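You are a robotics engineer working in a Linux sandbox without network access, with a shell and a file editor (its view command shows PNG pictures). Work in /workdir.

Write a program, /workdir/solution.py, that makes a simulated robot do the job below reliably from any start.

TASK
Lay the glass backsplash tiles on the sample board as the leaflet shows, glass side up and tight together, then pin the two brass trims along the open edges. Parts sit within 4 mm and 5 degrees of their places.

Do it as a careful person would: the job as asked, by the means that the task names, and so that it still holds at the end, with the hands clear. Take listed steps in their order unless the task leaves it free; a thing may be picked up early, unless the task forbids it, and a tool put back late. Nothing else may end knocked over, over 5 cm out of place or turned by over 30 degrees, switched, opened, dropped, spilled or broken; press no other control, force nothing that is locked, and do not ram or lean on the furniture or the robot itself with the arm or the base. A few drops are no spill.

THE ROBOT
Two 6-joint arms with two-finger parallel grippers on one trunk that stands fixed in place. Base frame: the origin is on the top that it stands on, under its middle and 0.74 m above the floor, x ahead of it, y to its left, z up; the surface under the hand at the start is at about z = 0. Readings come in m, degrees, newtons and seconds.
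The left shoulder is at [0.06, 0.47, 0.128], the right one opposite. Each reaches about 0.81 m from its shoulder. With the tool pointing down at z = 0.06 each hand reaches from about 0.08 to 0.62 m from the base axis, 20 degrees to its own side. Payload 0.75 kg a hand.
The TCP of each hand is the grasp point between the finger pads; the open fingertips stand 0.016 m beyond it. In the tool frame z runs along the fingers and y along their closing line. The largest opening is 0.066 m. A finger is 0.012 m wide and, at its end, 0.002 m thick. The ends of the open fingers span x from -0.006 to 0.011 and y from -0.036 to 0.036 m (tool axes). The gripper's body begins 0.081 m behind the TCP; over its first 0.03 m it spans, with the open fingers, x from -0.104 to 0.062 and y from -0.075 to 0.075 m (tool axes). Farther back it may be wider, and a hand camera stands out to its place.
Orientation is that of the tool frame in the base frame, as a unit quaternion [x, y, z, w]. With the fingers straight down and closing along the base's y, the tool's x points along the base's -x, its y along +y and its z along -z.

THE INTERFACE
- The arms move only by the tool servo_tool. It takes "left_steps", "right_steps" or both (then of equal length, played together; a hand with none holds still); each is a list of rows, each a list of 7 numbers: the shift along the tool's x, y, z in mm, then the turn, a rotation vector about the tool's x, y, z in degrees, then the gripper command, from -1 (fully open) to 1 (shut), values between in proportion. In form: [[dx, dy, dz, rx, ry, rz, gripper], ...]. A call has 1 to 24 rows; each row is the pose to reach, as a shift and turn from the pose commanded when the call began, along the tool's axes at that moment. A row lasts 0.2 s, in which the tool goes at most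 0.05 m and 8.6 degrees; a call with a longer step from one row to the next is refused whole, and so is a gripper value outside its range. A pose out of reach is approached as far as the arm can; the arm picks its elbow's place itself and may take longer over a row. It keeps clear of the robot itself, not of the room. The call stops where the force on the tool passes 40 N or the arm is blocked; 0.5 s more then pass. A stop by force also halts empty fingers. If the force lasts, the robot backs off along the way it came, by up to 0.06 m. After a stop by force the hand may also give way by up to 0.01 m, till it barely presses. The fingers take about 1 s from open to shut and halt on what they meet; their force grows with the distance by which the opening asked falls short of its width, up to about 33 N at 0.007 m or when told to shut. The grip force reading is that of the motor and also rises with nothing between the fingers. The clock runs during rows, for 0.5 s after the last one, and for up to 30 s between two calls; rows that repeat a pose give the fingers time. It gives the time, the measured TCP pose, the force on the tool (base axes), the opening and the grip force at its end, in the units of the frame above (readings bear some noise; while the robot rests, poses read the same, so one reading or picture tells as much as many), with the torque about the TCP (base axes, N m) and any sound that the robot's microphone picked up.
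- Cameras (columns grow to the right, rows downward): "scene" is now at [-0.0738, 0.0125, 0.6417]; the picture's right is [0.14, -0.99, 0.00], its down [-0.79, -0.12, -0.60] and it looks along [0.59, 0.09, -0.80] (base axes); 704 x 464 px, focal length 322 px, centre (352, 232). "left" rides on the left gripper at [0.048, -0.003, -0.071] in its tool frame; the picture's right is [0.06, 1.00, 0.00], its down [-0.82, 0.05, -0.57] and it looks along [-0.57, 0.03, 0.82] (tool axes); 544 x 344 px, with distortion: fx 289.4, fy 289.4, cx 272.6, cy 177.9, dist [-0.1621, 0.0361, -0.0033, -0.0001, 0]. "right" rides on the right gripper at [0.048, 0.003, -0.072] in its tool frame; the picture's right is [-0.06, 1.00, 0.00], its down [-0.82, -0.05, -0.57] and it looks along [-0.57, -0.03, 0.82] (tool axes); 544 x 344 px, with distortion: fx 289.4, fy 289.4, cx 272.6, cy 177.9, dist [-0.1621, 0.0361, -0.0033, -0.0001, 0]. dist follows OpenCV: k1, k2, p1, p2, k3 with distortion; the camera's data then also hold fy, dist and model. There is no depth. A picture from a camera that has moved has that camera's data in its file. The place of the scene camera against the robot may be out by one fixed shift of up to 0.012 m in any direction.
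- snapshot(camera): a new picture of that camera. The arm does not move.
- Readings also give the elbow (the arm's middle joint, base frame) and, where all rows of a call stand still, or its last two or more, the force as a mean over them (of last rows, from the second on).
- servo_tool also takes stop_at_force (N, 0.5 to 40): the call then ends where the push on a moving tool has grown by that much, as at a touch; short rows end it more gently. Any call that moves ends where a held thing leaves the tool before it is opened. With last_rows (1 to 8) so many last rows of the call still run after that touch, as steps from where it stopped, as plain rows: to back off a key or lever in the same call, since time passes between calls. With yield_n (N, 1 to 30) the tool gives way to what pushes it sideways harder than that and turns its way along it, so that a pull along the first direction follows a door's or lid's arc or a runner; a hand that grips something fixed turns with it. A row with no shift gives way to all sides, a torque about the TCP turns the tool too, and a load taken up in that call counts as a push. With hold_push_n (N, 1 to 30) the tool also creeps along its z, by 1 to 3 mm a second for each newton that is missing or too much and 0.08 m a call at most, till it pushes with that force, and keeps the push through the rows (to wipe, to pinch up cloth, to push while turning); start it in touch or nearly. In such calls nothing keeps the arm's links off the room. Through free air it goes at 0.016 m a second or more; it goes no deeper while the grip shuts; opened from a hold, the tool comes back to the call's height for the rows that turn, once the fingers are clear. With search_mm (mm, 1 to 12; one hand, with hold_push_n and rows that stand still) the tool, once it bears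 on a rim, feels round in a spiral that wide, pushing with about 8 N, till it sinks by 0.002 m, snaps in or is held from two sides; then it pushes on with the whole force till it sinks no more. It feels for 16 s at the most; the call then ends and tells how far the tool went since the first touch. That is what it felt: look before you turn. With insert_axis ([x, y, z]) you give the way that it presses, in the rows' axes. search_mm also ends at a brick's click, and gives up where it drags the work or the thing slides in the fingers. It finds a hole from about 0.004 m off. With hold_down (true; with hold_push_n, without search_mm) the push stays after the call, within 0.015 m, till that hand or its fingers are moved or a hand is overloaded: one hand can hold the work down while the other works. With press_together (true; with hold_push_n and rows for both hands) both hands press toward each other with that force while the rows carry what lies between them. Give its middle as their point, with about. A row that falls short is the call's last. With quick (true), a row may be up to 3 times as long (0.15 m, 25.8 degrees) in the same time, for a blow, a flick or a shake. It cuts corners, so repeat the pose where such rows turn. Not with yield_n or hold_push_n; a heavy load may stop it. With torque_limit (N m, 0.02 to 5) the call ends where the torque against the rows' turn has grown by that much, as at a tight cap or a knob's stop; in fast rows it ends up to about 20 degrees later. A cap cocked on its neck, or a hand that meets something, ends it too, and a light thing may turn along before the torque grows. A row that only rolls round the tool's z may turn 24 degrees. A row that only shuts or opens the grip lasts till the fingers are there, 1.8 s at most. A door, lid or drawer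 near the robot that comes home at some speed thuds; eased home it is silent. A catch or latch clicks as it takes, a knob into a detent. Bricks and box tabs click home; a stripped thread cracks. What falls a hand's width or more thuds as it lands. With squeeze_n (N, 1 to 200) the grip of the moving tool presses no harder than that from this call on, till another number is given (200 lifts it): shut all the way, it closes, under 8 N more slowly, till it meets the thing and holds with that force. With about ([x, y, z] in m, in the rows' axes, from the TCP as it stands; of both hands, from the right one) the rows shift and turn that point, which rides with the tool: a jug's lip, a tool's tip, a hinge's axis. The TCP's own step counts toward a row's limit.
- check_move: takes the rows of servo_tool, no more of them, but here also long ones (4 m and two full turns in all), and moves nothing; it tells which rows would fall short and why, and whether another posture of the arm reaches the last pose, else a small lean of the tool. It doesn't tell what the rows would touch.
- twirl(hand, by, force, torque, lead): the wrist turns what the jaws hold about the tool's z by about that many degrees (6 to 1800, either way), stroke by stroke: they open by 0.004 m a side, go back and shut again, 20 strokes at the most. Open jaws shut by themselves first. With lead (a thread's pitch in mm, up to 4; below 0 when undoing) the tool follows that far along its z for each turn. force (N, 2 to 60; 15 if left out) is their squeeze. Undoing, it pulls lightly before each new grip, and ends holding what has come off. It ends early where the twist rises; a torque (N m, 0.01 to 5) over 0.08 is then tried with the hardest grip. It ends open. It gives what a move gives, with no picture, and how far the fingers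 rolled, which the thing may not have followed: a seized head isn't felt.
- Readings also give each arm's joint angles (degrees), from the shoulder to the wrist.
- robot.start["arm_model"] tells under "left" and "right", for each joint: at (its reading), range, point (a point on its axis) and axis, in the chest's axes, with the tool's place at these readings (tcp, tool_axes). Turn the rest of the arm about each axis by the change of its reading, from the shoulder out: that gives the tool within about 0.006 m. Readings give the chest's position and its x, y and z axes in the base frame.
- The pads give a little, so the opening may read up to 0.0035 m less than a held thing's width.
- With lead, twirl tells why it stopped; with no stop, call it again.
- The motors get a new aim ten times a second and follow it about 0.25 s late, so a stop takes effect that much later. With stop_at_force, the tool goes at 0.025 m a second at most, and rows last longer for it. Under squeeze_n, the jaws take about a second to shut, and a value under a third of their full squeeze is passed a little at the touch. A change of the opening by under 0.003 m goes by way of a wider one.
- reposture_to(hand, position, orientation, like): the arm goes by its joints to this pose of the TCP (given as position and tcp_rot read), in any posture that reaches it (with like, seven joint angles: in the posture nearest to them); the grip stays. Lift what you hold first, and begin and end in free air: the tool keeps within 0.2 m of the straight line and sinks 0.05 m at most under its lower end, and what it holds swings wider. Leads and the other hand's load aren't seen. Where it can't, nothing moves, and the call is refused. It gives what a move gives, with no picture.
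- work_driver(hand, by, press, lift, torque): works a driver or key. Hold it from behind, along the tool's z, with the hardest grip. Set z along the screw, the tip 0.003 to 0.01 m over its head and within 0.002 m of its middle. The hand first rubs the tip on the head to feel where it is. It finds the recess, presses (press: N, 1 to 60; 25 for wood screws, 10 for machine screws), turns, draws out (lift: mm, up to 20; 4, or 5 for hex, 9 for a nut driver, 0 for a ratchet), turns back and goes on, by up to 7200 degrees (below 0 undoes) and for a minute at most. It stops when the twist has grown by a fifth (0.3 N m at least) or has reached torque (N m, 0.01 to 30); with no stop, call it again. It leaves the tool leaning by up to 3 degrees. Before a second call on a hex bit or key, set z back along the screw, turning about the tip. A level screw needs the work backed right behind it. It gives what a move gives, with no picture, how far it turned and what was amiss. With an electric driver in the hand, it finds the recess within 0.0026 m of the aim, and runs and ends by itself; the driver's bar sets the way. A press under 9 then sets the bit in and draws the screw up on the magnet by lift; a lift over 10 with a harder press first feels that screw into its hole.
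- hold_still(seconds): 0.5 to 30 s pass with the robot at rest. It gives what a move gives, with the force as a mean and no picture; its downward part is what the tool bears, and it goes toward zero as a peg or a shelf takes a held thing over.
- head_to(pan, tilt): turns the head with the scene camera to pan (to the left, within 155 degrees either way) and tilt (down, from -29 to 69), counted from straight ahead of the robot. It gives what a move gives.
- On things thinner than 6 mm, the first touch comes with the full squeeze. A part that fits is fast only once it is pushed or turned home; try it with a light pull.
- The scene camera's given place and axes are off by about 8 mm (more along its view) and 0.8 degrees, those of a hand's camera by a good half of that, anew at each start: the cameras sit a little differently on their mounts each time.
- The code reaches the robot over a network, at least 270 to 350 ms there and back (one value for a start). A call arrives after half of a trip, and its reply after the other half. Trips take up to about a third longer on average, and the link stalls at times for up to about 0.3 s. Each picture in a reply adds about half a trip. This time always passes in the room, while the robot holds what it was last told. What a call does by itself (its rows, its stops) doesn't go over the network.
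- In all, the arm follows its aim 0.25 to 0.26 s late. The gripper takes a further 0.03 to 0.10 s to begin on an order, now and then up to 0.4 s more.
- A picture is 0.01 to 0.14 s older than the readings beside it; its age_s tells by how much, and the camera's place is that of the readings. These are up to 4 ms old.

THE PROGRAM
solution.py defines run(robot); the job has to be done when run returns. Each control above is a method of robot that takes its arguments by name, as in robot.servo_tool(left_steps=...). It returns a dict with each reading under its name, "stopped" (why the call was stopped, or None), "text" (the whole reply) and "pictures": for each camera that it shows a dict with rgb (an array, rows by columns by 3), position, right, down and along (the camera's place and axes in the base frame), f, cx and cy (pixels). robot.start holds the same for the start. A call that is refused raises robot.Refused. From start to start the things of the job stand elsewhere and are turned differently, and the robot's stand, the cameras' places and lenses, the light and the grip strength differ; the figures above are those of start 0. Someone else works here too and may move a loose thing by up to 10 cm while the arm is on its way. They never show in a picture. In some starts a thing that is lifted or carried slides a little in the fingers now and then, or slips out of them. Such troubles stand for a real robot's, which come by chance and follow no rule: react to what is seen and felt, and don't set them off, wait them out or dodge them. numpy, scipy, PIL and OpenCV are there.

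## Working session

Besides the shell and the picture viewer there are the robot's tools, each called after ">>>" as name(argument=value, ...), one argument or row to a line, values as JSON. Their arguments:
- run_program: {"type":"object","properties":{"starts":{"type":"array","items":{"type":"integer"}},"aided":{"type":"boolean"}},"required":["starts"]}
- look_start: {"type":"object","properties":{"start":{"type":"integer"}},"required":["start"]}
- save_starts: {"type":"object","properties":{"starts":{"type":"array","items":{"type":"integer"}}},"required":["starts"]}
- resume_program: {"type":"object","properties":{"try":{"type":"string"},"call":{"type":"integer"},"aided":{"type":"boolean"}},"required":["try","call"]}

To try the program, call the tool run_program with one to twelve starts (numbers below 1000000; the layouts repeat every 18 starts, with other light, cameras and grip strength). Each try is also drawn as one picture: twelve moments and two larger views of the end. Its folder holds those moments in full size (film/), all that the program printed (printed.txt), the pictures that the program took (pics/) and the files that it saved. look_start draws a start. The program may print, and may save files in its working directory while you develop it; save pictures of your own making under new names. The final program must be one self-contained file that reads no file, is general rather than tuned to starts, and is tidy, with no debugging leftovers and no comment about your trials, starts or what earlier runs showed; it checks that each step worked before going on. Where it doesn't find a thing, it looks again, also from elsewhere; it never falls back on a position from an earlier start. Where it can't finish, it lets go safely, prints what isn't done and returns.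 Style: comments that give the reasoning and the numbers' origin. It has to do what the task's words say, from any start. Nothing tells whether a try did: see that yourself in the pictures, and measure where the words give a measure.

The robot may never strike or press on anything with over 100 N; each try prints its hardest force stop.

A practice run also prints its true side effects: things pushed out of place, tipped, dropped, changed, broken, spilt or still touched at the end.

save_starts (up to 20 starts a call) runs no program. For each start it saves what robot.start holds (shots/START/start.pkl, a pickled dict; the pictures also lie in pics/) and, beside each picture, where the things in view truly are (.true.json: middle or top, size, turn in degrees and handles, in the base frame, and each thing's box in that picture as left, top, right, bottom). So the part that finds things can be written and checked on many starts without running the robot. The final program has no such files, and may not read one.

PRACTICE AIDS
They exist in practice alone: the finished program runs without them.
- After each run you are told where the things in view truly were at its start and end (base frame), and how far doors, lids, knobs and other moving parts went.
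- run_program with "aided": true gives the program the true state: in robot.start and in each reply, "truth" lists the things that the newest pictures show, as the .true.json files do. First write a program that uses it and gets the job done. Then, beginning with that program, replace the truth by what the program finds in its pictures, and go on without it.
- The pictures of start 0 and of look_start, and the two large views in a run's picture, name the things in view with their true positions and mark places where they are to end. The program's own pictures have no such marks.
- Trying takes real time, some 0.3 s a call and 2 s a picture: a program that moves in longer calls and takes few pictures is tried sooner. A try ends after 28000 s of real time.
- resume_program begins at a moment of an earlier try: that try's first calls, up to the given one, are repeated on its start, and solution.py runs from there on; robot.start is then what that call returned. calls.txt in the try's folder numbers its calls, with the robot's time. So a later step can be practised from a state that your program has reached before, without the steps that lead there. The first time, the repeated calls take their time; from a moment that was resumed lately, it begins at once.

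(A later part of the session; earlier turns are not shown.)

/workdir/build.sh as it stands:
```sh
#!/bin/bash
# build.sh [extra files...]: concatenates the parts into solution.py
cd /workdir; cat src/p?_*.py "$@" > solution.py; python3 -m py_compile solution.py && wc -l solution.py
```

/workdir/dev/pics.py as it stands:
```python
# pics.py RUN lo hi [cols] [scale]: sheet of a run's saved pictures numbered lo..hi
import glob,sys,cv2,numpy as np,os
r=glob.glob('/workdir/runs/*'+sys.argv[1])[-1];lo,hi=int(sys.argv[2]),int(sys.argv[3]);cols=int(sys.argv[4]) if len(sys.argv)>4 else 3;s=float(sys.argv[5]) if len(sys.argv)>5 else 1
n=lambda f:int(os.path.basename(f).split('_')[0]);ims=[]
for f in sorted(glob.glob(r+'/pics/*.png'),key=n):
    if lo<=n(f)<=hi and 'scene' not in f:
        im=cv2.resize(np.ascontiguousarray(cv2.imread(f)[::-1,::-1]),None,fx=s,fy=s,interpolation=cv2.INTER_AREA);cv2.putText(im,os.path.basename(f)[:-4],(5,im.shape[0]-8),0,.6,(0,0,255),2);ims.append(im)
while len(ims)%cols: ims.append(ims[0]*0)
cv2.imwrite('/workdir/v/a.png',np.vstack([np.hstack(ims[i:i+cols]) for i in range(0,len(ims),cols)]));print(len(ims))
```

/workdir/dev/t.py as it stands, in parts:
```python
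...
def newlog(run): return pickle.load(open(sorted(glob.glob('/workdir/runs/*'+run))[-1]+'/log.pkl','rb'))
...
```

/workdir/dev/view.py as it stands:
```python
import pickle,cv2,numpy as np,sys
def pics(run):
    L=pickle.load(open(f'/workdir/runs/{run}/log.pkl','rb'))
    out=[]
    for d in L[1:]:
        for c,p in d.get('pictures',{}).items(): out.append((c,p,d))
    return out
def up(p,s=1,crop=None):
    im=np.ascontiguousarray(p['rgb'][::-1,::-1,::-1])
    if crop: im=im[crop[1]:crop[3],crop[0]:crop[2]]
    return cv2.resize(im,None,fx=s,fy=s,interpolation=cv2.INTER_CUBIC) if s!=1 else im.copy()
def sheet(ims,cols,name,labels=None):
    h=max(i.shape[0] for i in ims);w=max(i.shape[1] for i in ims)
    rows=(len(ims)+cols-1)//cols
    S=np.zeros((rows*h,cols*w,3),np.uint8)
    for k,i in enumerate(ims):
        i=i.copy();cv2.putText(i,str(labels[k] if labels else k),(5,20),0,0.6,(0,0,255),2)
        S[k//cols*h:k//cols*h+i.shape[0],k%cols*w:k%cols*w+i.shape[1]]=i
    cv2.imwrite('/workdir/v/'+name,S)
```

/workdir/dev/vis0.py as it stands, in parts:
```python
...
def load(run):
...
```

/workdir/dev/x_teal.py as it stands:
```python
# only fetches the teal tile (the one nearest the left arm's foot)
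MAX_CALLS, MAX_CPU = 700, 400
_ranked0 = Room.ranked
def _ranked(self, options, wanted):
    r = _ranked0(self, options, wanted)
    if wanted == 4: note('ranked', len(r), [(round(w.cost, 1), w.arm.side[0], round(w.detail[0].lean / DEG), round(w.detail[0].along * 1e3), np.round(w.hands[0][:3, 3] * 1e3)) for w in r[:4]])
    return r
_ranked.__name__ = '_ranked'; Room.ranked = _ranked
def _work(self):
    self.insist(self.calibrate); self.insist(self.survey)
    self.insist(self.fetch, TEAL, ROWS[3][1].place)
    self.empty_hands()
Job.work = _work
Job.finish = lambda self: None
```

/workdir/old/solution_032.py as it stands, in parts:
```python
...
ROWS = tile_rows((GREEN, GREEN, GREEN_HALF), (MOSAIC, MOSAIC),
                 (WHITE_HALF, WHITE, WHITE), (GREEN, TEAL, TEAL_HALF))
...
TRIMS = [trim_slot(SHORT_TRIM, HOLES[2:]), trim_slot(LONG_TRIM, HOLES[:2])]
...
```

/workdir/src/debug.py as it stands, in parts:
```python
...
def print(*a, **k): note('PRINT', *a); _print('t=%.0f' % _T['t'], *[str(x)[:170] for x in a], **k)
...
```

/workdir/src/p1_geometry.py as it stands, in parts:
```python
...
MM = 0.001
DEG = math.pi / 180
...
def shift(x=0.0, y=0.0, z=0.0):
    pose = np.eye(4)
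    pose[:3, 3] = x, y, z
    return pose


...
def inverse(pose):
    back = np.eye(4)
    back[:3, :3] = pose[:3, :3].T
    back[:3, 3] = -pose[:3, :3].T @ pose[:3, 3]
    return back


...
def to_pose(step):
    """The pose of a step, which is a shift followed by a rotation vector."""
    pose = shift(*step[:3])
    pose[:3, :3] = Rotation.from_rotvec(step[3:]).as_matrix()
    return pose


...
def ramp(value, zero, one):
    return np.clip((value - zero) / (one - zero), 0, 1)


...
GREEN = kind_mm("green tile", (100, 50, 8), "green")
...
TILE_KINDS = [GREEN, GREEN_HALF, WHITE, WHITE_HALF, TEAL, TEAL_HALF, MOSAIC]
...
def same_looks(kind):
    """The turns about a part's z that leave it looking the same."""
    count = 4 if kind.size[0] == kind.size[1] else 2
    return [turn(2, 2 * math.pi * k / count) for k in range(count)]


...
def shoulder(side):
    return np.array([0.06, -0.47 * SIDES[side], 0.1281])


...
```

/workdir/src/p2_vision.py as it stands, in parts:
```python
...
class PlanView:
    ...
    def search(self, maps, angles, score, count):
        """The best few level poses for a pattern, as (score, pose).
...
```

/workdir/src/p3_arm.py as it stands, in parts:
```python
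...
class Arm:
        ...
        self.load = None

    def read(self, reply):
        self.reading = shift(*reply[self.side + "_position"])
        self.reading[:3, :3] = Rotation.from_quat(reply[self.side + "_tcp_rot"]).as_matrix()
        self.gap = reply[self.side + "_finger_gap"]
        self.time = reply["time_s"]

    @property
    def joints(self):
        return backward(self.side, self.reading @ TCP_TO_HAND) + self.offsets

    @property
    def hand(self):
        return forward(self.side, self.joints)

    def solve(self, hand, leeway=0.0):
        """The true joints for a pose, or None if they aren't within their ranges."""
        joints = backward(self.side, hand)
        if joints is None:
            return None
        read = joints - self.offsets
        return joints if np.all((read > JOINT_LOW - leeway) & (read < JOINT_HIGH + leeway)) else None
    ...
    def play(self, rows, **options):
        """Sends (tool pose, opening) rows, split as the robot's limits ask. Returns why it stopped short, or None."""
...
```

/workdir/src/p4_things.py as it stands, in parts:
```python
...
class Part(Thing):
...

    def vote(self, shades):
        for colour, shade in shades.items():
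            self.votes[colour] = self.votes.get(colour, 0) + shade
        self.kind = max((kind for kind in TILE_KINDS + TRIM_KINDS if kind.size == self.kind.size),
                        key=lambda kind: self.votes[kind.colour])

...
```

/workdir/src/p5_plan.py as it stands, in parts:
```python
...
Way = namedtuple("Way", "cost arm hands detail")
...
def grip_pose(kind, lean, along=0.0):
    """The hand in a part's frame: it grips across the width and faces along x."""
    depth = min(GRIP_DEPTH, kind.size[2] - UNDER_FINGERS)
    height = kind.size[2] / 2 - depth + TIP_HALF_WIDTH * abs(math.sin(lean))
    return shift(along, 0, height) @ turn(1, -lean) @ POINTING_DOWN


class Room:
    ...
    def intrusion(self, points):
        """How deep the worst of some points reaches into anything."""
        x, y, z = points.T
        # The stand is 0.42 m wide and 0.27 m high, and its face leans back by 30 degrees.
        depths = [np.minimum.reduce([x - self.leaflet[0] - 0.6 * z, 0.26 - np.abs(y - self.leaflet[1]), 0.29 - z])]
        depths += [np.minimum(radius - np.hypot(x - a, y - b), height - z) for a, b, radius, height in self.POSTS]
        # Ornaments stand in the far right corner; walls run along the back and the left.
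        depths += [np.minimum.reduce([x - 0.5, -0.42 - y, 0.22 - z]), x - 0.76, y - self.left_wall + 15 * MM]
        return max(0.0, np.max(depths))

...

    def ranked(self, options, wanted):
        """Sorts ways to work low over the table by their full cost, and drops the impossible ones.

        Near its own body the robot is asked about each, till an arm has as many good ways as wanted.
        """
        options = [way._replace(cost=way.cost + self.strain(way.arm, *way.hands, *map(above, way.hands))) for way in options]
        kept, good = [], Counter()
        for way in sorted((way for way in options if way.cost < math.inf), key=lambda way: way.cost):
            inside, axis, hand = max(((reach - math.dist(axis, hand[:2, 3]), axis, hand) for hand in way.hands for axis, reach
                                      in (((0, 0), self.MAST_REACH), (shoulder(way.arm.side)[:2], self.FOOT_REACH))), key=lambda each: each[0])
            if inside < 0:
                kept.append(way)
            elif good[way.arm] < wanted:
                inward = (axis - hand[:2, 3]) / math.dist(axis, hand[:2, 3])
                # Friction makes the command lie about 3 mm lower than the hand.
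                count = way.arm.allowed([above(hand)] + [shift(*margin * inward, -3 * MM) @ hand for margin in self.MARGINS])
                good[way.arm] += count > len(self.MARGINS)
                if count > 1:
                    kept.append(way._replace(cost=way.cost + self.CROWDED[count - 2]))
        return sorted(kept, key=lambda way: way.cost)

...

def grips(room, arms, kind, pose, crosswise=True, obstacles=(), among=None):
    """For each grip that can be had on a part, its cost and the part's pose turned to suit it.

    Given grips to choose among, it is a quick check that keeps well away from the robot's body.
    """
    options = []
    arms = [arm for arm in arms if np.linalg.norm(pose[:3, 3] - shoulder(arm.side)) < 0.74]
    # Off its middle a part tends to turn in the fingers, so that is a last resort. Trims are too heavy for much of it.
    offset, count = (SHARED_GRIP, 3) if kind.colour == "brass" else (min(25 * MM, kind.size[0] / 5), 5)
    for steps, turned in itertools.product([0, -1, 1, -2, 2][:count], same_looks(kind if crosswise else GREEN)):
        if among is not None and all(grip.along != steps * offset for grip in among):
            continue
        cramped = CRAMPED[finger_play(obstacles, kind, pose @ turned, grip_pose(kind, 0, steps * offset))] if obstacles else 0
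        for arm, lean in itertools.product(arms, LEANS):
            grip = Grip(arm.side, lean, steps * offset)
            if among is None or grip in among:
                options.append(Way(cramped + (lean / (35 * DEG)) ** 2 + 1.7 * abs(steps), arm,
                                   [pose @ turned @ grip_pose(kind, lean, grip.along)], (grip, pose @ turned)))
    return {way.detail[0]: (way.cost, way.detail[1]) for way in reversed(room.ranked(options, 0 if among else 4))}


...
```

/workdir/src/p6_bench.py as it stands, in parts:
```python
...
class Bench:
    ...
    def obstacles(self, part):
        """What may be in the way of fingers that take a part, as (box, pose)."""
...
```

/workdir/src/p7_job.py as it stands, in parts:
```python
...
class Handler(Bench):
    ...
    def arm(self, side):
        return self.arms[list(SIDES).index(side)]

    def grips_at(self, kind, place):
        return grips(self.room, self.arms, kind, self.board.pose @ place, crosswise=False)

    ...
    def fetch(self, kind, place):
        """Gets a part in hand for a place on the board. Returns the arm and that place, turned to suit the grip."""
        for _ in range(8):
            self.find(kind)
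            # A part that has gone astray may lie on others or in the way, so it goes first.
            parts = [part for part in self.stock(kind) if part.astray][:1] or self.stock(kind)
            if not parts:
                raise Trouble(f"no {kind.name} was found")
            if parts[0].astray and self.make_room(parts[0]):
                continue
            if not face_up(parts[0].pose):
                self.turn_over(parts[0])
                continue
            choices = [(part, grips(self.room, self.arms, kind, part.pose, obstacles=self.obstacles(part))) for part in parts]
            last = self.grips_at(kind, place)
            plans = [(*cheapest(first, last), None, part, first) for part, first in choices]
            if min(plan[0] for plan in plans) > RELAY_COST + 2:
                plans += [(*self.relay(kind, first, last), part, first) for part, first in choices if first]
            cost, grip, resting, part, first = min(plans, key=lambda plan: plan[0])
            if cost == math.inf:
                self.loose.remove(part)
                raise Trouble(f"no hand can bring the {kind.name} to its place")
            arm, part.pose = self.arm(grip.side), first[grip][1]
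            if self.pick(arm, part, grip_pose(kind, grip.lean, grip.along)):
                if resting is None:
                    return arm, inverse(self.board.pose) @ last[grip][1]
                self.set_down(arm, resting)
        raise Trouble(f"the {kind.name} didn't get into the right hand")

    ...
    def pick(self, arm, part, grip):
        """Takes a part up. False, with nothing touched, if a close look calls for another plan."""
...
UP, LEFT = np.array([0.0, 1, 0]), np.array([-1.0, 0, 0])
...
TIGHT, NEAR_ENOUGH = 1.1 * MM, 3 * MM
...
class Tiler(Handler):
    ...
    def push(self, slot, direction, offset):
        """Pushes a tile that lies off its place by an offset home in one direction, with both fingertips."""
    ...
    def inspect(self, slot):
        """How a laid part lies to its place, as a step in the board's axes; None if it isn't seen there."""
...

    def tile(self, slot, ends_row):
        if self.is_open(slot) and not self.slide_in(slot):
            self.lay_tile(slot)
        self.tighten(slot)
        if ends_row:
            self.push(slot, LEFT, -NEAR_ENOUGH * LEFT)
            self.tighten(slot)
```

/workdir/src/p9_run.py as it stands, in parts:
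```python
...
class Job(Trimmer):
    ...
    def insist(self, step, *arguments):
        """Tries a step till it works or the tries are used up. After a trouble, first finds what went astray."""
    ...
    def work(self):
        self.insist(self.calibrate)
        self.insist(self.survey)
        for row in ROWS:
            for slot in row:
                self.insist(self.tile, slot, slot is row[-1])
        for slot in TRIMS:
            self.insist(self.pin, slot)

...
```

```bash
cd /workdir; python3 - <<'E'
def sub(p,a,b):
    s=open(p).read(); assert s.count(a)==1,(p,a,s.count(a)); open(p,'w').write(s.replace(a,b))
sub('src/p5_plan.py','''    def ranked(self, options, wanted):
''','''    def crowding(self, arm, hand):
        """How far a low hand is within reach of the mast or of its own foot, and the direction to that."""
        inside, axis = max((reach - math.dist(axis, hand[:2, 3]), axis)
                           for axis, reach in (((0, 0), self.MAST_REACH), (tuple(shoulder(arm.side)[:2]), self.FOOT_REACH)))
        return inside, np.r_[axis - hand[:2, 3], 0] / math.dist(axis, hand[:2, 3])

    def eased(self, arm, hand):
        """Tips a grip close by the robot's body outward about its fingertips. 5 degrees gain 7 mm of room, and still hold a tile."""
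        inside, inward = self.crowding(arm, hand)
        if inside < 50 * MM:
            return hand
        return hand @ to_pose(np.r_[0, 0, 0, np.cross(inward, (0, 0, 5 * DEG)) @ hand[:3, :3] * ramp(inside, 50 * MM, 70 * MM)])

    def ranked(self, options, wanted):
''')
sub('src/p5_plan.py','''            inside, axis, hand = max(((reach - math.dist(axis, hand[:2, 3]), axis, hand) for hand in way.hands for axis, reach
                                      in (((0, 0), self.MAST_REACH), (shoulder(way.arm.side)[:2], self.FOOT_REACH))), key=lambda each: each[0])
''','''            inside, inward, hand = max(((*self.crowding(way.arm, hand), hand) for hand in way.hands), key=lambda each: each[0])
''')
sub('src/p5_plan.py','''                inward = (axis - hand[:2, 3]) / math.dist(axis, hand[:2, 3])
''','')
sub('src/p5_plan.py','shift(*margin * inward, -3 * MM)','shift(*margin * inward[:2], -3 * MM)')
sub('src/p5_plan.py','''def grips(room, arms, kind, pose, crosswise=True, obstacles=(), among=None):
    """For each grip that can be had on a part, its cost and the part's pose turned to suit it.
''','''def grips(room, arms, kind, pose, taking=True, obstacles=(), among=None):
    """For each grip by which a part can be taken from a pose, or put there, its cost and the part's pose turned to suit it.
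''')
sub('src/p5_plan.py','same_looks(kind if crosswise else GREEN)','same_looks(kind if taking else GREEN)')
sub('src/p5_plan.py','''                options.append(Way(cramped + (lean / (35 * DEG)) ** 2 + 1.7 * abs(steps), arm,
                                   [pose @ turned @ grip_pose(kind, lean, grip.along)], (grip, pose @ turned)))
''','''                hand = pose @ turned @ grip_pose(kind, lean, grip.along)
                options.append(Way(cramped + (lean / (35 * DEG)) ** 2 + 1.7 * abs(steps), arm,
                                   [room.eased(arm, hand) if taking else hand], (grip, pose @ turned)))
''')
sub('src/p7_job.py','crosswise=False','taking=False')
sub('src/p7_job.py','''            if self.pick(arm, part, grip_pose(kind, grip.lean, grip.along)):
''','''            hand = self.room.eased(arm, part.pose @ grip_pose(kind, grip.lean, grip.along))
            if self.pick(arm, part, inverse(part.pose) @ hand):
''')
E
grep -n crosswise src/*.py dev/x_*.py; ./build.sh src/debug.py dev/x_teal.py; python3 - <<'E'
import glob,os,json,numpy as np
r='runs/032_start108'
P=sorted(glob.glob(r+'/pics/*.json'),key=lambda f:int(os.path.basename(f).split('_')[0]))
print(' | '.join('%s %s'%(os.path.basename(f)[:5],np.round(np.array(json.load(open(f))['position'])*100).astype(int)) for f in P if 'scene' not in f and int(os.path.basename(f).split('_')[0])>100))
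E
```

```text
2604 solution.py
101_l [33 18 15] | 109_l [36 20 21] | 111_l [40 15 21] | 113_l [45  9 16] | 120_l [43 14 21] | 123_l [53 45 23] | 125_l [61 52 14] | 127_l [61 52 12] | 134_l [42 15 14] | 142_l [35  8 15] | 149_l [33 10 20] | 152_l [44 10 14] | 158_l [41 16 21] | 161_l [45 45 14] | 163_l [45 45 11] | 168_l [43  9 13] | 175_l [41  3 17] | 183_l [46 15 20] | 185_l [45  6 13] | 192_l [40 14 20] | 196_r [ 36 -21  14] | 198_r [ 36 -21  12] | 203_r [28 -4 15] | 210_l [27  5 15] | 212_l [27  5 12] | 219_l [37 21 15] | 226_l [31 17 16] | 233_l [32 18 21] | 236_r [ 42 -23  12] | 238_r [ 42 -24  10] | 244_r [41 -2 12] | 251_l [32  4 14] | 258_l [30  6 20] | 261_r [44 -8 12] | 268_r [ 41 -10  18] | 271_l [40 45 15] | 273_l [40 45 12] | 278_l [33 25 15] | 286_l [26 19 15] | 292_l [28 21 21] | 295_l [35 21 16] | 301_l [31 27 21] | 304_l [44 52 15] | 306_l [45 53 13] | 313_l [34 18 15] | 320_l [27 12 15] | 327_l [30 14 21] | 329_l [36 12 15] | 335_l [33 20 21] | 338_r [ 49 -22  13] | 340_r [ 48 -22  10] | 346_r [38 -4 13] | 353_r [33  4 17] | 360_r [38 -7 20] | 362_r [40 -8 14] | 368_r [38 -7 20] | 370_r [ 29 -16  26] | 372_r [ 22 -18  25] | 374_r [ 30 -21  15] | 376_r [ 30 -21  12] | 382_r [30 -4 14] | 387_l [28  5 15] | 389_l [28  6 13] | 394_l [28 21 16] | 402_l [21 16 16] | 408_l [24 18 21] | 410_l [31 16 15] | 416_l [27 24 21] | 419_l [33 50 24] | 422_l [37 53 15] | 424_l [37 53 12] | 430_l [30 12 14] | 437_l [23  6 15] | 444_l [26  8 21] | 447_l [55 45 15] | 449_l [55 45 11] | 453_l [61 40 15] | 455_l [61 40 12] | 461_l [31  5 14] | 469_l [24 -1 15] | 475_l [22  1 20] | 477_l [33  3 14] | 484_l [33 13 20] | 488_r [ 30 -35  22] | 490_r [ 28 -26  14] | 492_r [ 27 -26  12] | 497_r [32 -2 14] | 503_r [34 -2 10] | 515_r [ 41 -12  19] | 518_r [40 -1 18] | 523_r [ 41 -11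  19] | 525_r [ 33 -47  22] | 527_r [ 34 -40  16] | 529_r [ 34 -39  13] | 536_r [28 13 17] | 543_r [28 11 13] | 555_r [12  9 17] | 558_r [29 12 18] | 565_r [12  9 18]
```

>>> run_program(
  starts=[103,111,67,85],
  aided=true,
)

```text
start 103: the program ran to its end; ended at 223 s after 236 calls; force stops 0; side effects: none; picture: runs/034_start103/film.png
truly, at the start (base frame, m): sample board middle [0.288, 0.045, 0.017], turned 88.0 degrees; green tile middle [0.371, 0.477, 0.026], turned -96.0 degrees; green half tile middle [0.36, 0.358, 0.026], turned -96.0 degrees; blue mosaic strip middle [0.293, -0.233, 0.026], turned -81.0 degrees; blue mosaic strip middle [0.348, -0.225, 0.026], turned -81.0 degrees; white half tile middle [0.28, 0.365, 0.026], turned -96.0 degrees; white tile middle [0.412, -0.212, 0.026], turned -81.0 degrees; green tile middle [0.229, -0.24, 0.026], turned -81.0 degrees; teal half tile middle [0.439, 0.35, 0.026], turned -96.0 degrees; short brass trim middle [0.342, -0.461, 0.012], turned 153.0 degrees; long brass trim middle [0.336, -0.38, 0.028], turned 9.0 degrees; trim board middle [0.321, -0.281, 0.015], turned -81.0 degrees; leaflet middle [0.623, 0.043, 0.133], turned -93.0 degrees; tile board middle [0.337, 0.435, 0.011], turned -96.0 degrees
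truly, at the end (base frame, m): sample board middle [0.288, 0.045, 0.017], turned 88.0 degrees; blue mosaic strip middle [0.293, -0.233, 0.026], turned -81.0 degrees; blue mosaic strip middle [0.348, -0.225, 0.026], turned -81.0 degrees; white tile middle [0.412, -0.212, 0.026], turned -81.0 degrees; green tile middle [0.229, -0.24, 0.026], turned -81.0 degrees; teal tile middle [0.317, -0.018, 0.024], turned -63.0 degrees; short brass trim middle [0.342, -0.461, 0.012], turned 153.0 degrees; long brass trim middle [0.336, -0.38, 0.028], turned 9.0 degrees; trim board middle [0.321, -0.281, 0.015], turned -81.0 degrees; leaflet middle [0.623, 0.043, 0.133], turned -93.0 degrees; round vase middle [0.6, -0.56, 0.095], turned 110.0 degrees; candelabra stand middle [0.225, 0.06, -0.177], turned -90.0 degrees; tile board middle [0.337, 0.435, 0.011], turned -96.0 degrees
t=165 Trouble: the left arm fell short of its goal
calls 236 pics 30 sim s 223.2 cpu 17

start 111: the program ran to its end; ended at 182 s after 144 calls; force stops 0; side effects: none; picture: runs/034_start111/film.png
truly, at the start (base frame, m): sample board middle [0.315, 0.076, 0.017], turned -166.0 degrees; green tile middle [0.459, 0.433, 0.026], turned -93.0 degrees; green tile middle [0.379, 0.437, 0.026], turned -93.0 degrees; green half tile middle [0.373, 0.318, 0.026], turned -93.0 degrees; blue mosaic strip middle [0.37, -0.204, 0.026], turned -96.0 degrees; blue mosaic strip middle [0.424, -0.21, 0.026], turned -96.0 degrees; white tile middle [0.489, -0.214, 0.026], turned -96.0 degrees; white tile middle [0.299, 0.441, 0.026], turned -93.0 degrees; green tile middle [0.305, -0.194, 0.026], turned -96.0 degrees; teal half tile middle [0.453, 0.314, 0.026], turned -93.0 degrees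; short brass trim middle [0.271, -0.303, 0.021], turned 162.0 degrees; long brass trim middle [0.333, -0.417, 0.012], turned -2.0 degrees; tile board middle [0.347, 0.394, 0.011], turned -93.0 degrees; trim board middle [0.384, -0.258, 0.015], turned -96.0 degrees; leaflet middle [0.66, 0.144, 0.133], turned -84.0 degrees
truly, at the end (base frame, m): sample board middle [0.315, 0.076, 0.017], turned -166.0 degrees; green half tile middle [0.373, 0.318, 0.026], turned -93.0 degrees; blue mosaic strip middle [0.37, -0.204, 0.026], turned -96.0 degrees; blue mosaic strip middle [0.424, -0.21, 0.026], turned -96.0 degrees; white tile middle [0.489, -0.214, 0.026], turned -96.0 degrees; green tile middle [0.305, -0.194, 0.026], turned -96.0 degrees; teal tile middle [0.355, 0.162, 0.024], turned -47.0 degrees; teal half tile middle [0.453, 0.314, 0.026], turned -93.0 degrees; short brass trim middle [0.271, -0.303, 0.021], turned 162.0 degrees; long brass trim middle [0.333, -0.417, 0.012], turned -2.0 degrees; tile board middle [0.347, 0.394, 0.011], turned -93.0 degrees; trim board middle [0.384, -0.258, 0.015], turned -96.0 degrees; leaflet middle [0.66, 0.144, 0.133], turned -84.0 degrees; candelabra stand middle [0.275, 0.06, -0.177], turned -90.0 degrees; scroll arm middle [0.375, 0.338, -0.231], turned -90.0 degrees; scroll arm middle [0.275, 0.338, -0.231], turned -90.0 degrees
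calls 144 pics 28 sim s 181.5 cpu 13

start 67: the program ran to its end; ended at 184 s after 149 calls; force stops 0; side effects: none; picture: runs/034_start67/film.png
truly, at the start (base frame, m): sample board middle [0.288, 0.045, 0.017], turned 88.0 degrees; green tile middle [0.451, 0.469, 0.026], turned -96.0 degrees; green tile middle [0.371, 0.477, 0.026], turned -96.0 degrees; green half tile middle [0.36, 0.358, 0.026], turned -96.0 degrees; blue mosaic strip middle [0.293, -0.233, 0.026], turned -81.0 degrees; blue mosaic strip middle [0.348, -0.225, 0.026], turned -81.0 degrees; white half tile middle [0.28, 0.365, 0.026], turned -96.0 degrees; white tile middle [0.412, -0.212, 0.026], turned -81.0 degrees; green tile middle [0.229, -0.24, 0.026], turned -81.0 degrees; teal half tile middle [0.439, 0.35, 0.026], turned -96.0 degrees; short brass trim middle [0.342, -0.461, 0.012], turned 153.0 degrees; long brass trim middle [0.336, -0.38, 0.028], turned 9.0 degrees; trim board middle [0.321, -0.282, 0.015], turned -81.0 degrees; leaflet middle [0.623, 0.043, 0.133], turned -93.0 degrees; tile board middle [0.337, 0.435, 0.011], turned -96.0 degrees
truly, at the end (base frame, m): sample board middle [0.288, 0.045, 0.017], turned 88.0 degrees; blue mosaic strip middle [0.293, -0.233, 0.026], turned -81.0 degrees; blue mosaic strip middle [0.348, -0.225, 0.026], turned -81.0 degrees; white tile middle [0.412, -0.212, 0.026], turned -81.0 degrees; green tile middle [0.229, -0.24, 0.026], turned -81.0 degrees; teal tile middle [0.317, -0.015, 0.024], turned -62.0 degrees; short brass trim middle [0.342, -0.461, 0.012], turned 153.0 degrees; long brass trim middle [0.336, -0.38, 0.028], turned 9.0 degrees; trim board middle [0.321, -0.282, 0.015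], turned -81.0 degrees; leaflet middle [0.623, 0.043, 0.133], turned -93.0 degrees; round vase middle [0.6, -0.56, 0.095], turned 110.0 degrees; candelabra stand middle [0.225, 0.06, -0.177], turned -90.0 degrees; tile board middle [0.337, 0.435, 0.011], turned -96.0 degrees
calls 149 pics 28 sim s 184.1 cpu 15

start 85: the program ran to its end; ended at 184 s after 150 calls; force stops 0; side effects: none; picture: runs/034_start85/film.png
truly, at the start (base frame, m): sample board middle [0.288, 0.045, 0.017], turned 88.0 degrees; green tile middle [0.451, 0.469, 0.026], turned -96.0 degrees; green tile middle [0.371, 0.477, 0.026], turned -96.0 degrees; green half tile middle [0.36, 0.358, 0.026], turned -96.0 degrees; blue mosaic strip middle [0.293, -0.233, 0.026], turned -81.0 degrees; blue mosaic strip middle [0.348, -0.225, 0.026], turned -81.0 degrees; white half tile middle [0.28, 0.365, 0.026], turned -96.0 degrees; white tile middle [0.412, -0.212, 0.026], turned -81.0 degrees; white tile middle [0.292, 0.485, 0.026], turned -96.0 degrees; green tile middle [0.229, -0.24, 0.026], turned -81.0 degrees; short brass trim middle [0.342, -0.461, 0.012], turned 153.0 degrees; long brass trim middle [0.336, -0.38, 0.028], turned 9.0 degrees; trim board middle [0.321, -0.282, 0.015], turned -81.0 degrees; tile board middle [0.337, 0.435, 0.011], turned -96.0 degrees; leaflet middle [0.623, 0.043, 0.133], turned -93.0 degrees
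truly, at the end (base frame, m): sample board middle [0.288, 0.045, 0.017], turned 88.0 degrees; blue mosaic strip middle [0.293, -0.233, 0.026], turned -81.0 degrees; blue mosaic strip middle [0.348, -0.225, 0.026], turned -81.0 degrees; white tile middle [0.412, -0.212, 0.026], turned -81.0 degrees; green tile middle [0.229, -0.24, 0.026], turned -81.0 degrees; teal tile middle [0.301, -0.016, 0.024], turned -63.0 degrees; short brass trim middle [0.342, -0.461, 0.012], turned 153.0 degrees; long brass trim middle [0.336, -0.38, 0.028], turned 9.0 degrees; trim board middle [0.321, -0.282, 0.015], turned -81.0 degrees; leaflet middle [0.623, 0.043, 0.133], turned -93.0 degrees; round vase middle [0.6, -0.56, 0.095], turned 110.0 degrees; candelabra stand middle [0.225, 0.06, -0.177], turned -90.0 degrees; tile board middle [0.337, 0.435, 0.011], turned -96.0 degrees
calls 150 pics 28 sim s 184.2 cpu 15
```

```bash
cd /workdir; for s in 103 67; do echo == $s; grep -v "SAVE\|survey\|locate\|ranked 104" runs/034_start$s/notes.txt | sed 's/np.float64//g; s/array//g' | cut -c1-250 | head -14; done; cat > /tmp/a.py <<'E'
exec(open('/workdir/dev/t.py').read())
for s in (103,111,67,85):
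    L=newlog('034_start%d'%s)
    for p in L['plays']:
        if p['stopped']:
            c=[c for c in L['calls'] if c['n']==p['n']][0];print(s,p['n'],p['where'],re.search('out of reach.*',c['reply']['text'])[0])
    for f in L['fits']:
        if 'pick' in f['where']: P=f['fit'][0];print(s,f['pic'],f['where'],P[:3,3]*1e3,'normal deg',P[:2,2]/DEG,'guess',f['guess'][:2,2]/DEG,round(f['fit'][2],2))
E
python3 /tmp/a.py; python3 dev/pics.py 032_start108 446 456 4 0.75
```

```text
== 103
32 t=71 p14 calibrate [ 2.  -0.5  0.1 -5.  -0.6  1.8 -0.8  0.1 -0.2  1.3  0.1  1.5] [292.4  43.1  20.    0.    0.   87.7]
135 t=122 p24 ranked 6 [((7.0), 'l', 30, -40, ([216., 531.,  27.])), ((8.0), 'l', -16, 40, ([216., 531.,  26.])), ((8.3), 'l', 23, -40, ([216., 531.,  26.])), ((9.6), 'l', -23, 40, ([216., 531.,  26.]))]
142 t=165 p26 PRINT Trouble: the left arm fell short of its goal
222 t=165 p26 ranked 1 [((18.9), 'l', 30, -40, ([216., 527.,  29.]))]
230 t=207 p28 pick True left teal tile [212. 487.  27.] lean 32 gap 48.8
235 t=220 p29 lower [ 3.3  1.1  1.   0.2 -0.7  0. ]
236 t=223 p29 set_down [ -60.  -30.    4.   -0.   -0. -150.]
== 67
32 t=71 p14 calibrate [ 1.9 -0.4  0.  -5.1 -0.6  1.5 -0.8 -0.1  0.2  1.3 -0.1  1.5] [291.3  42.6  20.    0.    0.   87.7]
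135 t=121 p24 ranked 7 [((6.8), 'l', 30, -40, ([216., 530.,  27.])), ((7.8), 'l', -16, 40, ([216., 530.,  26.])), ((8.1), 'l', 23, -40, ([216., 530.,  26.])), ((8.4), 'l', -8, 40, ([216., 530.,  25.]))]
144 t=169 p26 pick True left teal tile [214. 492.  26.] lean 32 gap 48.9
147 t=178 p27 follow in hand FAILED
148 t=181 p27 lower [ 1.   1.9  0.1  0.1 -0.3  0.4]
149 t=184 p27 set_down [ -60.  -30.    4.   -0.   -0. -150.]
103 142 fetch>pick>descend>move out of reach, approached as far as the arm can: row 2 (row 2: the arm would meet the robot's body; short by 0.005 m and 0.0 degrees)
103 25 fetch>pick>size_up>follow>refit [213.23 491.38  26.24] normal deg [-0.11 -0.29] guess [-0.39  2.29] 0.78
103 25 fetch>pick>size_up>follow>refit [212.75 487.43  25.9 ] normal deg [-0.78 -2.38] guess [-0.39  2.29] 0.91
103 26 fetch>pick>follow>refit [212.19 487.67  26.8 ] normal deg [-0.68 -2.44] guess [-0.78 -2.38] 0.91
103 26 fetch>pick>follow>refit [212.22 487.95  27.02] normal deg [-0.7  -2.55] guess [-0.78 -2.38] 0.92
103 27 fetch>pick>size_up>follow>refit [212.92 488.25  26.46] normal deg [-0.7  -2.49] guess [-0.68 -2.44] 0.93
103 27 fetch>pick>size_up>follow>refit [212.85 489.47  27.57] normal deg [-0.21 -3.01] guess [-0.68 -2.44] 0.91
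103 28 fetch>pick>follow>refit [212.5  487.1   26.74] normal deg [-0.56 -2.43] guess [-0.7  -2.49] 0.94
103 28 fetch>pick>follow>refit [212.5  487.63  27.09] normal deg [-0.37 -2.6 ] guess [-0.7  -2.49] 0.96
111 25 fetch>pick>size_up>follow>refit [217.8  443.99  27.5 ] normal deg [ 1.28 -1.55] guess [ 1.25 -0.83] 0.83
111 25 fetch>pick>size_up>follow>refit [217.97 443.71  27.94] normal deg [ 1.21 -2.94] guess [ 1.25 -0.83] 0.92
111 26 fetch>pick>follow>refit [218.08 444.28  27.09] normal deg [ 0.83 -2.79] guess [ 1.21 -2.94] 0.95
111 26 fetch>pick>follow>refit [218.08 444.29  27.04] normal deg [ 0.86 -2.75] guess [ 1.21 -2.94] 0.95
67 25 fetch>pick>size_up>follow>refit [214.24 491.57  25.25] normal deg [0.63 0.28] guess [0.02 1.85] 0.8
67 25 fetch>pick>size_up>follow>refit [214.22 491.58  25.25] normal deg [0.62 0.23] guess [0.02 1.85] 0.81
67 26 fetch>pick>follow>refit [214.36 491.58  25.81] normal deg [0.42 0.12] guess [0.63 0.28] 0.91
67 26 fetch>pick>follow>refit [214.33 491.41  25.71] normal deg [0.29 0.14] guess [0.63 0.28] 0.91
85 25 fetch>pick>size_up>follow>refit [214.82 492.1   27.52] normal deg [-0.13 -0.15] guess [0.05 2.09] 0.83
85 25 fetch>pick>size_up>follow>refit [214.66 488.43  28.02] normal deg [-0.56 -2.84] guess [0.05 2.09] 0.93
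85 26 fetch>pick>follow>refit [214.77 486.39  27.12] normal deg [-0.62 -2.28] guess [-0.56 -2.84] 0.92
85 26 fetch>pick>follow>refit [214.35 484.9   26.16] normal deg [-0.86 -1.7 ] guess [-0.56 -2.84] 0.96
4
```

View /workdir/v/a.png

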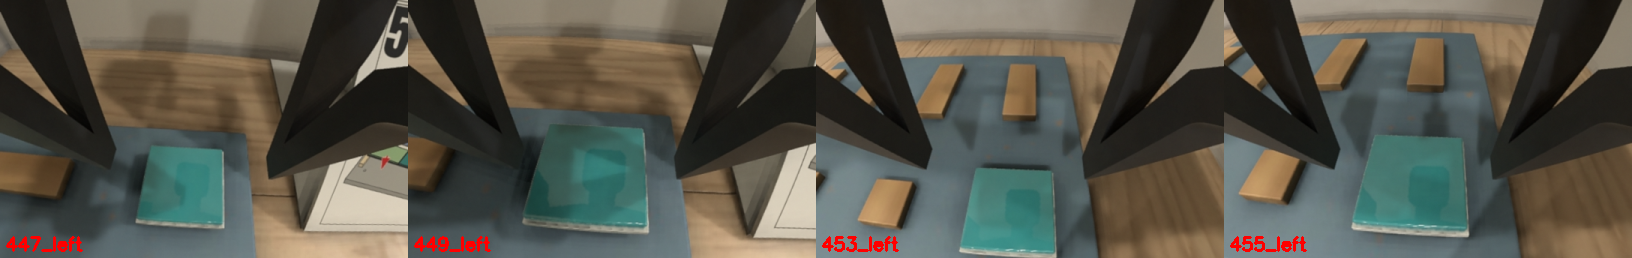

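```bash
cd /workdir; python3 - <<'E'
def sub(p,a,b):
    s=open(p).read(); assert s.count(a)==1,(p,a,s.count(a)); open(p,'w').write(s.replace(a,b))
sub('src/p5_plan.py','''        """Tips a grip close by the robot's body outward about its fingertips. 5 degrees gain 7 mm of room, and still hold a tile."""
        inside, inward = self.crowding(arm, hand)
        if inside < 50 * MM:
            return hand
        return hand @ to_pose(np.r_[0, 0, 0, np.cross(inward, (0, 0, 5 * DEG)) @ hand[:3, :3] * ramp(inside, 50 * MM, 70 * MM)])
''','''        """Gains 12 mm of room for a grip close by the robot's body: the hand tips outward, and uses up some of the fingers' play.

        One fingertip then ends 2 mm under a tile, so this suits only parts that lie raised, as they do on the trays.
        """
        inside, inward = self.crowding(arm, hand)
        step = np.r_[-2.5 * MM * inward - (0, 0, MM), np.cross(inward, (0, 0, 6.5 * DEG))] * ramp(inside, 55 * MM, 80 * MM)
        return hand @ to_pose(step @ np.kron(np.eye(2), hand[:3, :3]))
''')
sub('src/p5_plan.py','''def grips(room, arms, kind, pose, taking=True, obstacles=(), among=None):
    """For each grip by which a part can be taken from a pose, or put there, its cost and the part's pose turned to suit it.
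''','''def grips(room, arms, kind, pose, crosswise=True, raised=False, obstacles=(), among=None):
    """For each grip that can be had on a part, its cost and the part's pose turned to suit it.
''')
sub('src/p5_plan.py','same_looks(kind if taking else GREEN)','same_looks(kind if crosswise else GREEN)')
sub('src/p5_plan.py','if taking else hand','if raised else hand')
sub('src/p7_job.py','taking=False','crosswise=False')
sub('src/p7_job.py','grips(self.room, self.arms, kind, part.pose, obstacles=self.obstacles(part))) for part in parts]','grips(self.room, self.arms, kind, part.pose, raised=part.raised, obstacles=self.obstacles(part))) for part in parts]')
sub('src/p7_job.py','''            hand = self.room.eased(arm, part.pose @ grip_pose(kind, grip.lean, grip.along))
            if self.pick(arm, part, inverse(part.pose) @ hand):
''','''            hand = part.pose @ grip_pose(kind, grip.lean, grip.along)
            if self.pick(arm, part, inverse(part.pose) @ (self.room.eased(arm, hand) if part.raised else hand)):
''')
sub('src/p4_things.py','''    def vote(self, shades):
''','''    @property
    def raised(self):
        """Whether it is a tile that still lies on its narrow block."""
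        return self.kind in TILE_KINDS and not self.astray

    def vote(self, shades):
''')
sub('src/p5_plan.py','''        # The stand is 0.42 m wide and 0.27 m high, and its face leans back by 30 degrees.
''','''        # The stand is 0.42 m wide, up to 0.07 m out of line and 0.27 m high, and its face leans back by 30 degrees.
''')
sub('src/p5_plan.py','0.26 - np.abs(y - self.leaflet[1])','0.28 - np.abs(y - self.leaflet[1])')
sub('src/p5_plan.py','so this suits only parts that lie raised, as they do on the trays.','so this suits only tiles that lie raised on their blocks.')
E
cat dev/x_drop.py; ./build.sh src/debug.py dev/x_drop.py
```

```text
# stress test: drops parts on the way, to see how they land and whether the job recovers
MAX_CALLS, MAX_CPU = 1400, 900
_D = dict(rng=None, done=set(), p=0.85, force=False, n=0)
_play1 = Arm.play
def _dplay(self, rows, **o):
    j = _T['job']; w = _where() + '>' + _tb.extract_stack()[-2].name
    if _D['rng'] is None: _D['rng'] = np.random.default_rng(int(abs(self.robot.start['left_position'][0]) * 1e5 + abs(self.robot.start['right_position'][1]) * 1e4))
    rng = _D['rng']
    if self.load and self.holding and '>go' in w and 'put_aside' not in w and 'turn_over' not in w and len(rows) > 7 and (_D['force'] or len(j.laid) not in _D['done']):
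        _D['done'].add(len(j.laid))
        if _D['force'] or rng.random() < _D['p']:
            k = int(rng.integers(1, len(rows) - 3)); wide = min(self.load.width + 0.016, FULL_GAP)
            _play1(self, rows[:k] + [(p, wide) for p, _ in rows[k:k + 3]] + [(rows[k + 2][0], wide)] * 2, **o)
            self.command, self.command_known = self.reading, False
            _D['n'] += 1; note('DROP', self.load.kind.name, 'row %d of %d' % (k, len(rows)), np.round(self.hand[:3, 3] * 1e3))
            LOG.setdefault('drops', []).append(dict(kind=self.load.kind.name, pic=len(LOG['pics']), hand=self.hand, laid=len(j.laid)))
            return 'stopped: the held thing left the tool (test)'
    return _play1(self, rows, **o)
_dplay.__name__ = '_play'; Arm.play = _dplay
_search0 = Bench.search
def _search(self, enough, rounds=SEARCH_POINTS): return _search0(self, enough, rounds[:1])
Bench.search = _search
_print1 = print
def print(*a, **k):
    if '(test)' not in str(a[0]): _print1(*a, **k)
    if 'was found' in str(a[0]):
        _D['nf'] = _D.get('nf', 0) + 1
        if _D['nf'] >= 2: raise OutOfTime('test: not found')
_work0 = Job.work
def _work(self):
    try: return _work0(self)
    except (Trouble, OutOfTime) as t: _print1('FAILED after %d drops, %d laid: %s' % (_D['n'], len(self.laid), t))
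    _D['force'] = True; _D['nf'] = -99
    for slot in [s for s in self.open_slots()][1:]:
        parts = [p for p in self.stock(slot.kind) if not p.astray]
        if not parts: continue
        try:
            self.empty_hands(); part = parts[0]
            G = grips(self.room, self.arms, part.kind, part.pose, obstacles=self.obstacles(part))
            if not G: continue
            g = min(G, key=lambda g: G[g][0]); arm, part.pose = self.arm(g.side), G[g][1]
            if not self.pick(arm, part, grip_pose(part.kind, g.lean, g.along)): continue
            goal = arm.hand.copy(); goal[:2, 3] += 0.85 * (apply(self.board.pose, slot.place[:3, 3]) - goal[:3, 3])[:2]
            try: self.go(arm, goal)
            except Trouble: pass
            for m in self.empty_hands(): self.look_for(*m)
        except Trouble as t: note('phase 2 trouble', t)
Job.work = _work
2645 solution.py
```

```bash
cd /workdir; python3 - <<'E'
import glob,os,json,numpy as np
r='runs/032_start105'
P=sorted(glob.glob(r+'/pics/*.json'),key=lambda f:int(os.path.basename(f).split('_')[0]))
print(' | '.join('%s %s'%(os.path.basename(f)[:5],np.round(np.array(json.load(open(f))['position'])*100).astype(int)) for f in P if 'scene' not in f and 85<int(os.path.basename(f).split('_')[0])<215))
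E
python3 dev/pics.py 032_start105 110 175 5 0.6
```

```text
087_l [30  8 15] | 096_l [39  3 15] | 103_l [31  3 22] | 107_l [50 47 15] | 109_l [50 47 12] | 116_l [30 18 15] | 124_l [39 13 15] | 131_l [36 13 21] | 134_l [49 47 24] | 136_l [49 43 16] | 138_l [49 43 13] | 146_l [33 18 25] | 148_l [30 22 26] | 151_l [23 20 25] | 154_l [34 28 24] | 158_l [30 19 26] | 162_l [31 24 16] | 164_l [31 24 13] | 169_l [30 25 15] | 177_l [39 20 15] | 184_l [36 20 21] | 186_l [29 31 14] | 193_l [29 26 21] | 196_r [ 37 -26  13] | 198_r [ 37 -25  11] | 204_r [34 -2 14] | 212_l [32  3 14]
15
```

View /workdir/v/a.png

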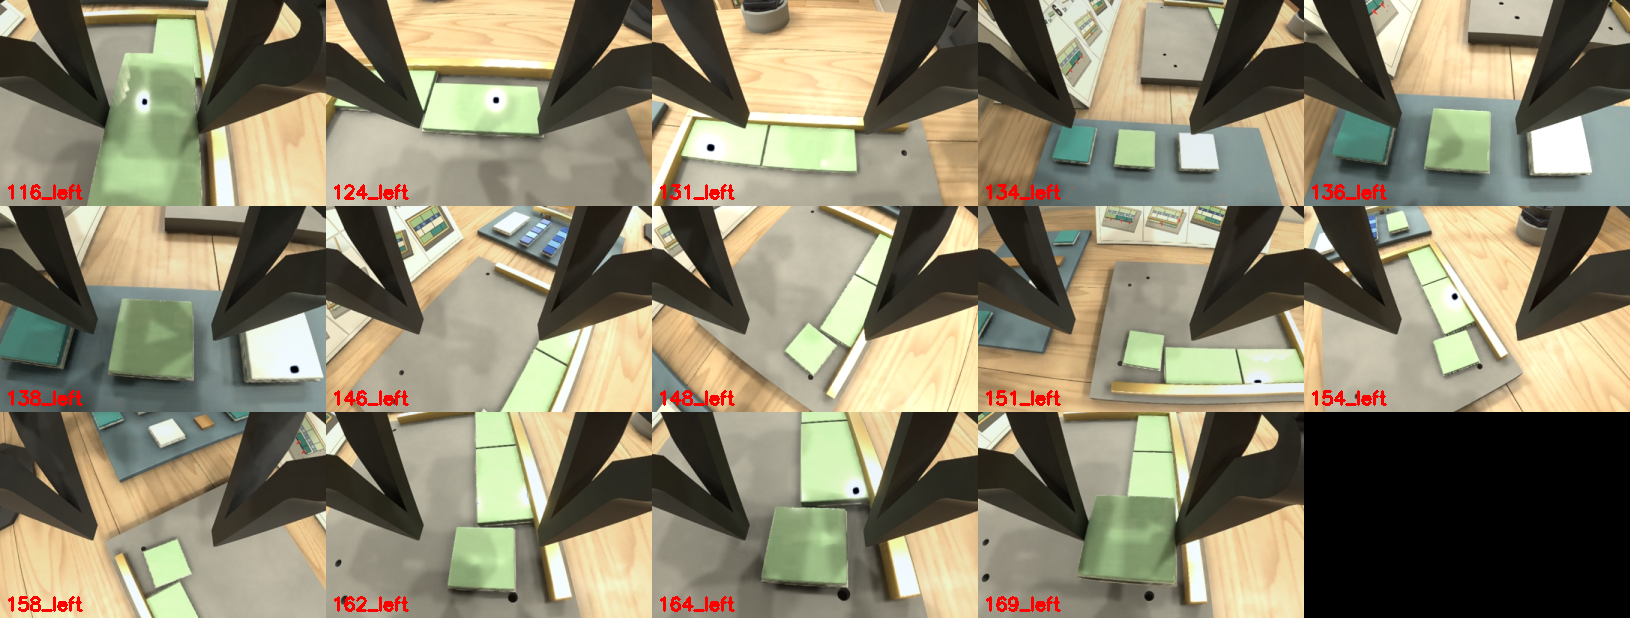

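```bash
cd /workdir; python3 - <<'E'
import glob,os,json,numpy as np
r='runs/032_start105'
P=sorted(glob.glob(r+'/pics/*.json'),key=lambda f:int(os.path.basename(f).split('_')[0]))
print(' | '.join('%s %s'%(os.path.basename(f)[:5],np.round(np.array(json.load(open(f))['position'])*100).astype(int)) for f in P if 'scene' not in f and 340<int(os.path.basename(f).split('_')[0])<450))
E
```

```text
343_l [35  9 15] | 345_l [35  9 13] | 351_l [38 23 15] | 358_l [46 18 15] | 364_l [43 18 21] | 367_l [36 29 15] | 373_l [36 24 21] | 375_l [29 19 14] | 377_l [33 18 26] | 379_l [25 19 25] | 381_l [33 19 25] | 384_l [21 12 25] | 388_l [37 13 24] | 392_r [ 31 -18  17] | 394_r [ 30 -18  14] | 400_r [44  3 16] | 410_l [40  2 12] | 416_l [31  8 20] | 418_l [30 45 25] | 420_l [34 47 15] | 422_l [34 47 13] | 429_l [43 18 15] | 436_l [42 12 15] | 442_l [35 12 21] | 446_l [59 39 16] | 448_l [59 39 13]
```

```bash
cd /workdir; python3 - <<'E'
def sub(p,a,b):
    s=open(p).read(); assert s.count(a)==1,(p,a,s.count(a)); open(p,'w').write(s.replace(a,b))
sub('src/p7_job.py','''    def tile(self, slot, ends_row):
''','''    def close_up(self, slot):
        """Pushes a finished row together again if later work has drawn out its last tile."""
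        error = self.inspect(slot)
        if error is not None and error[0] > 2 * TIGHT:
            self.push(slot, LEFT, -error[0] * LEFT)

    def tile(self, slot, ends_row):
''')
sub('src/p9_run.py','''        for slot in TRIMS:
''','''        for row in ROWS[:-1]:
            self.insist(self.close_up, row[-1])
        for slot in TRIMS:
''')
E
./build.sh src/debug.py dev/x_drop.py; cp -r src old/src_035
```

```text
2653 solution.py
```

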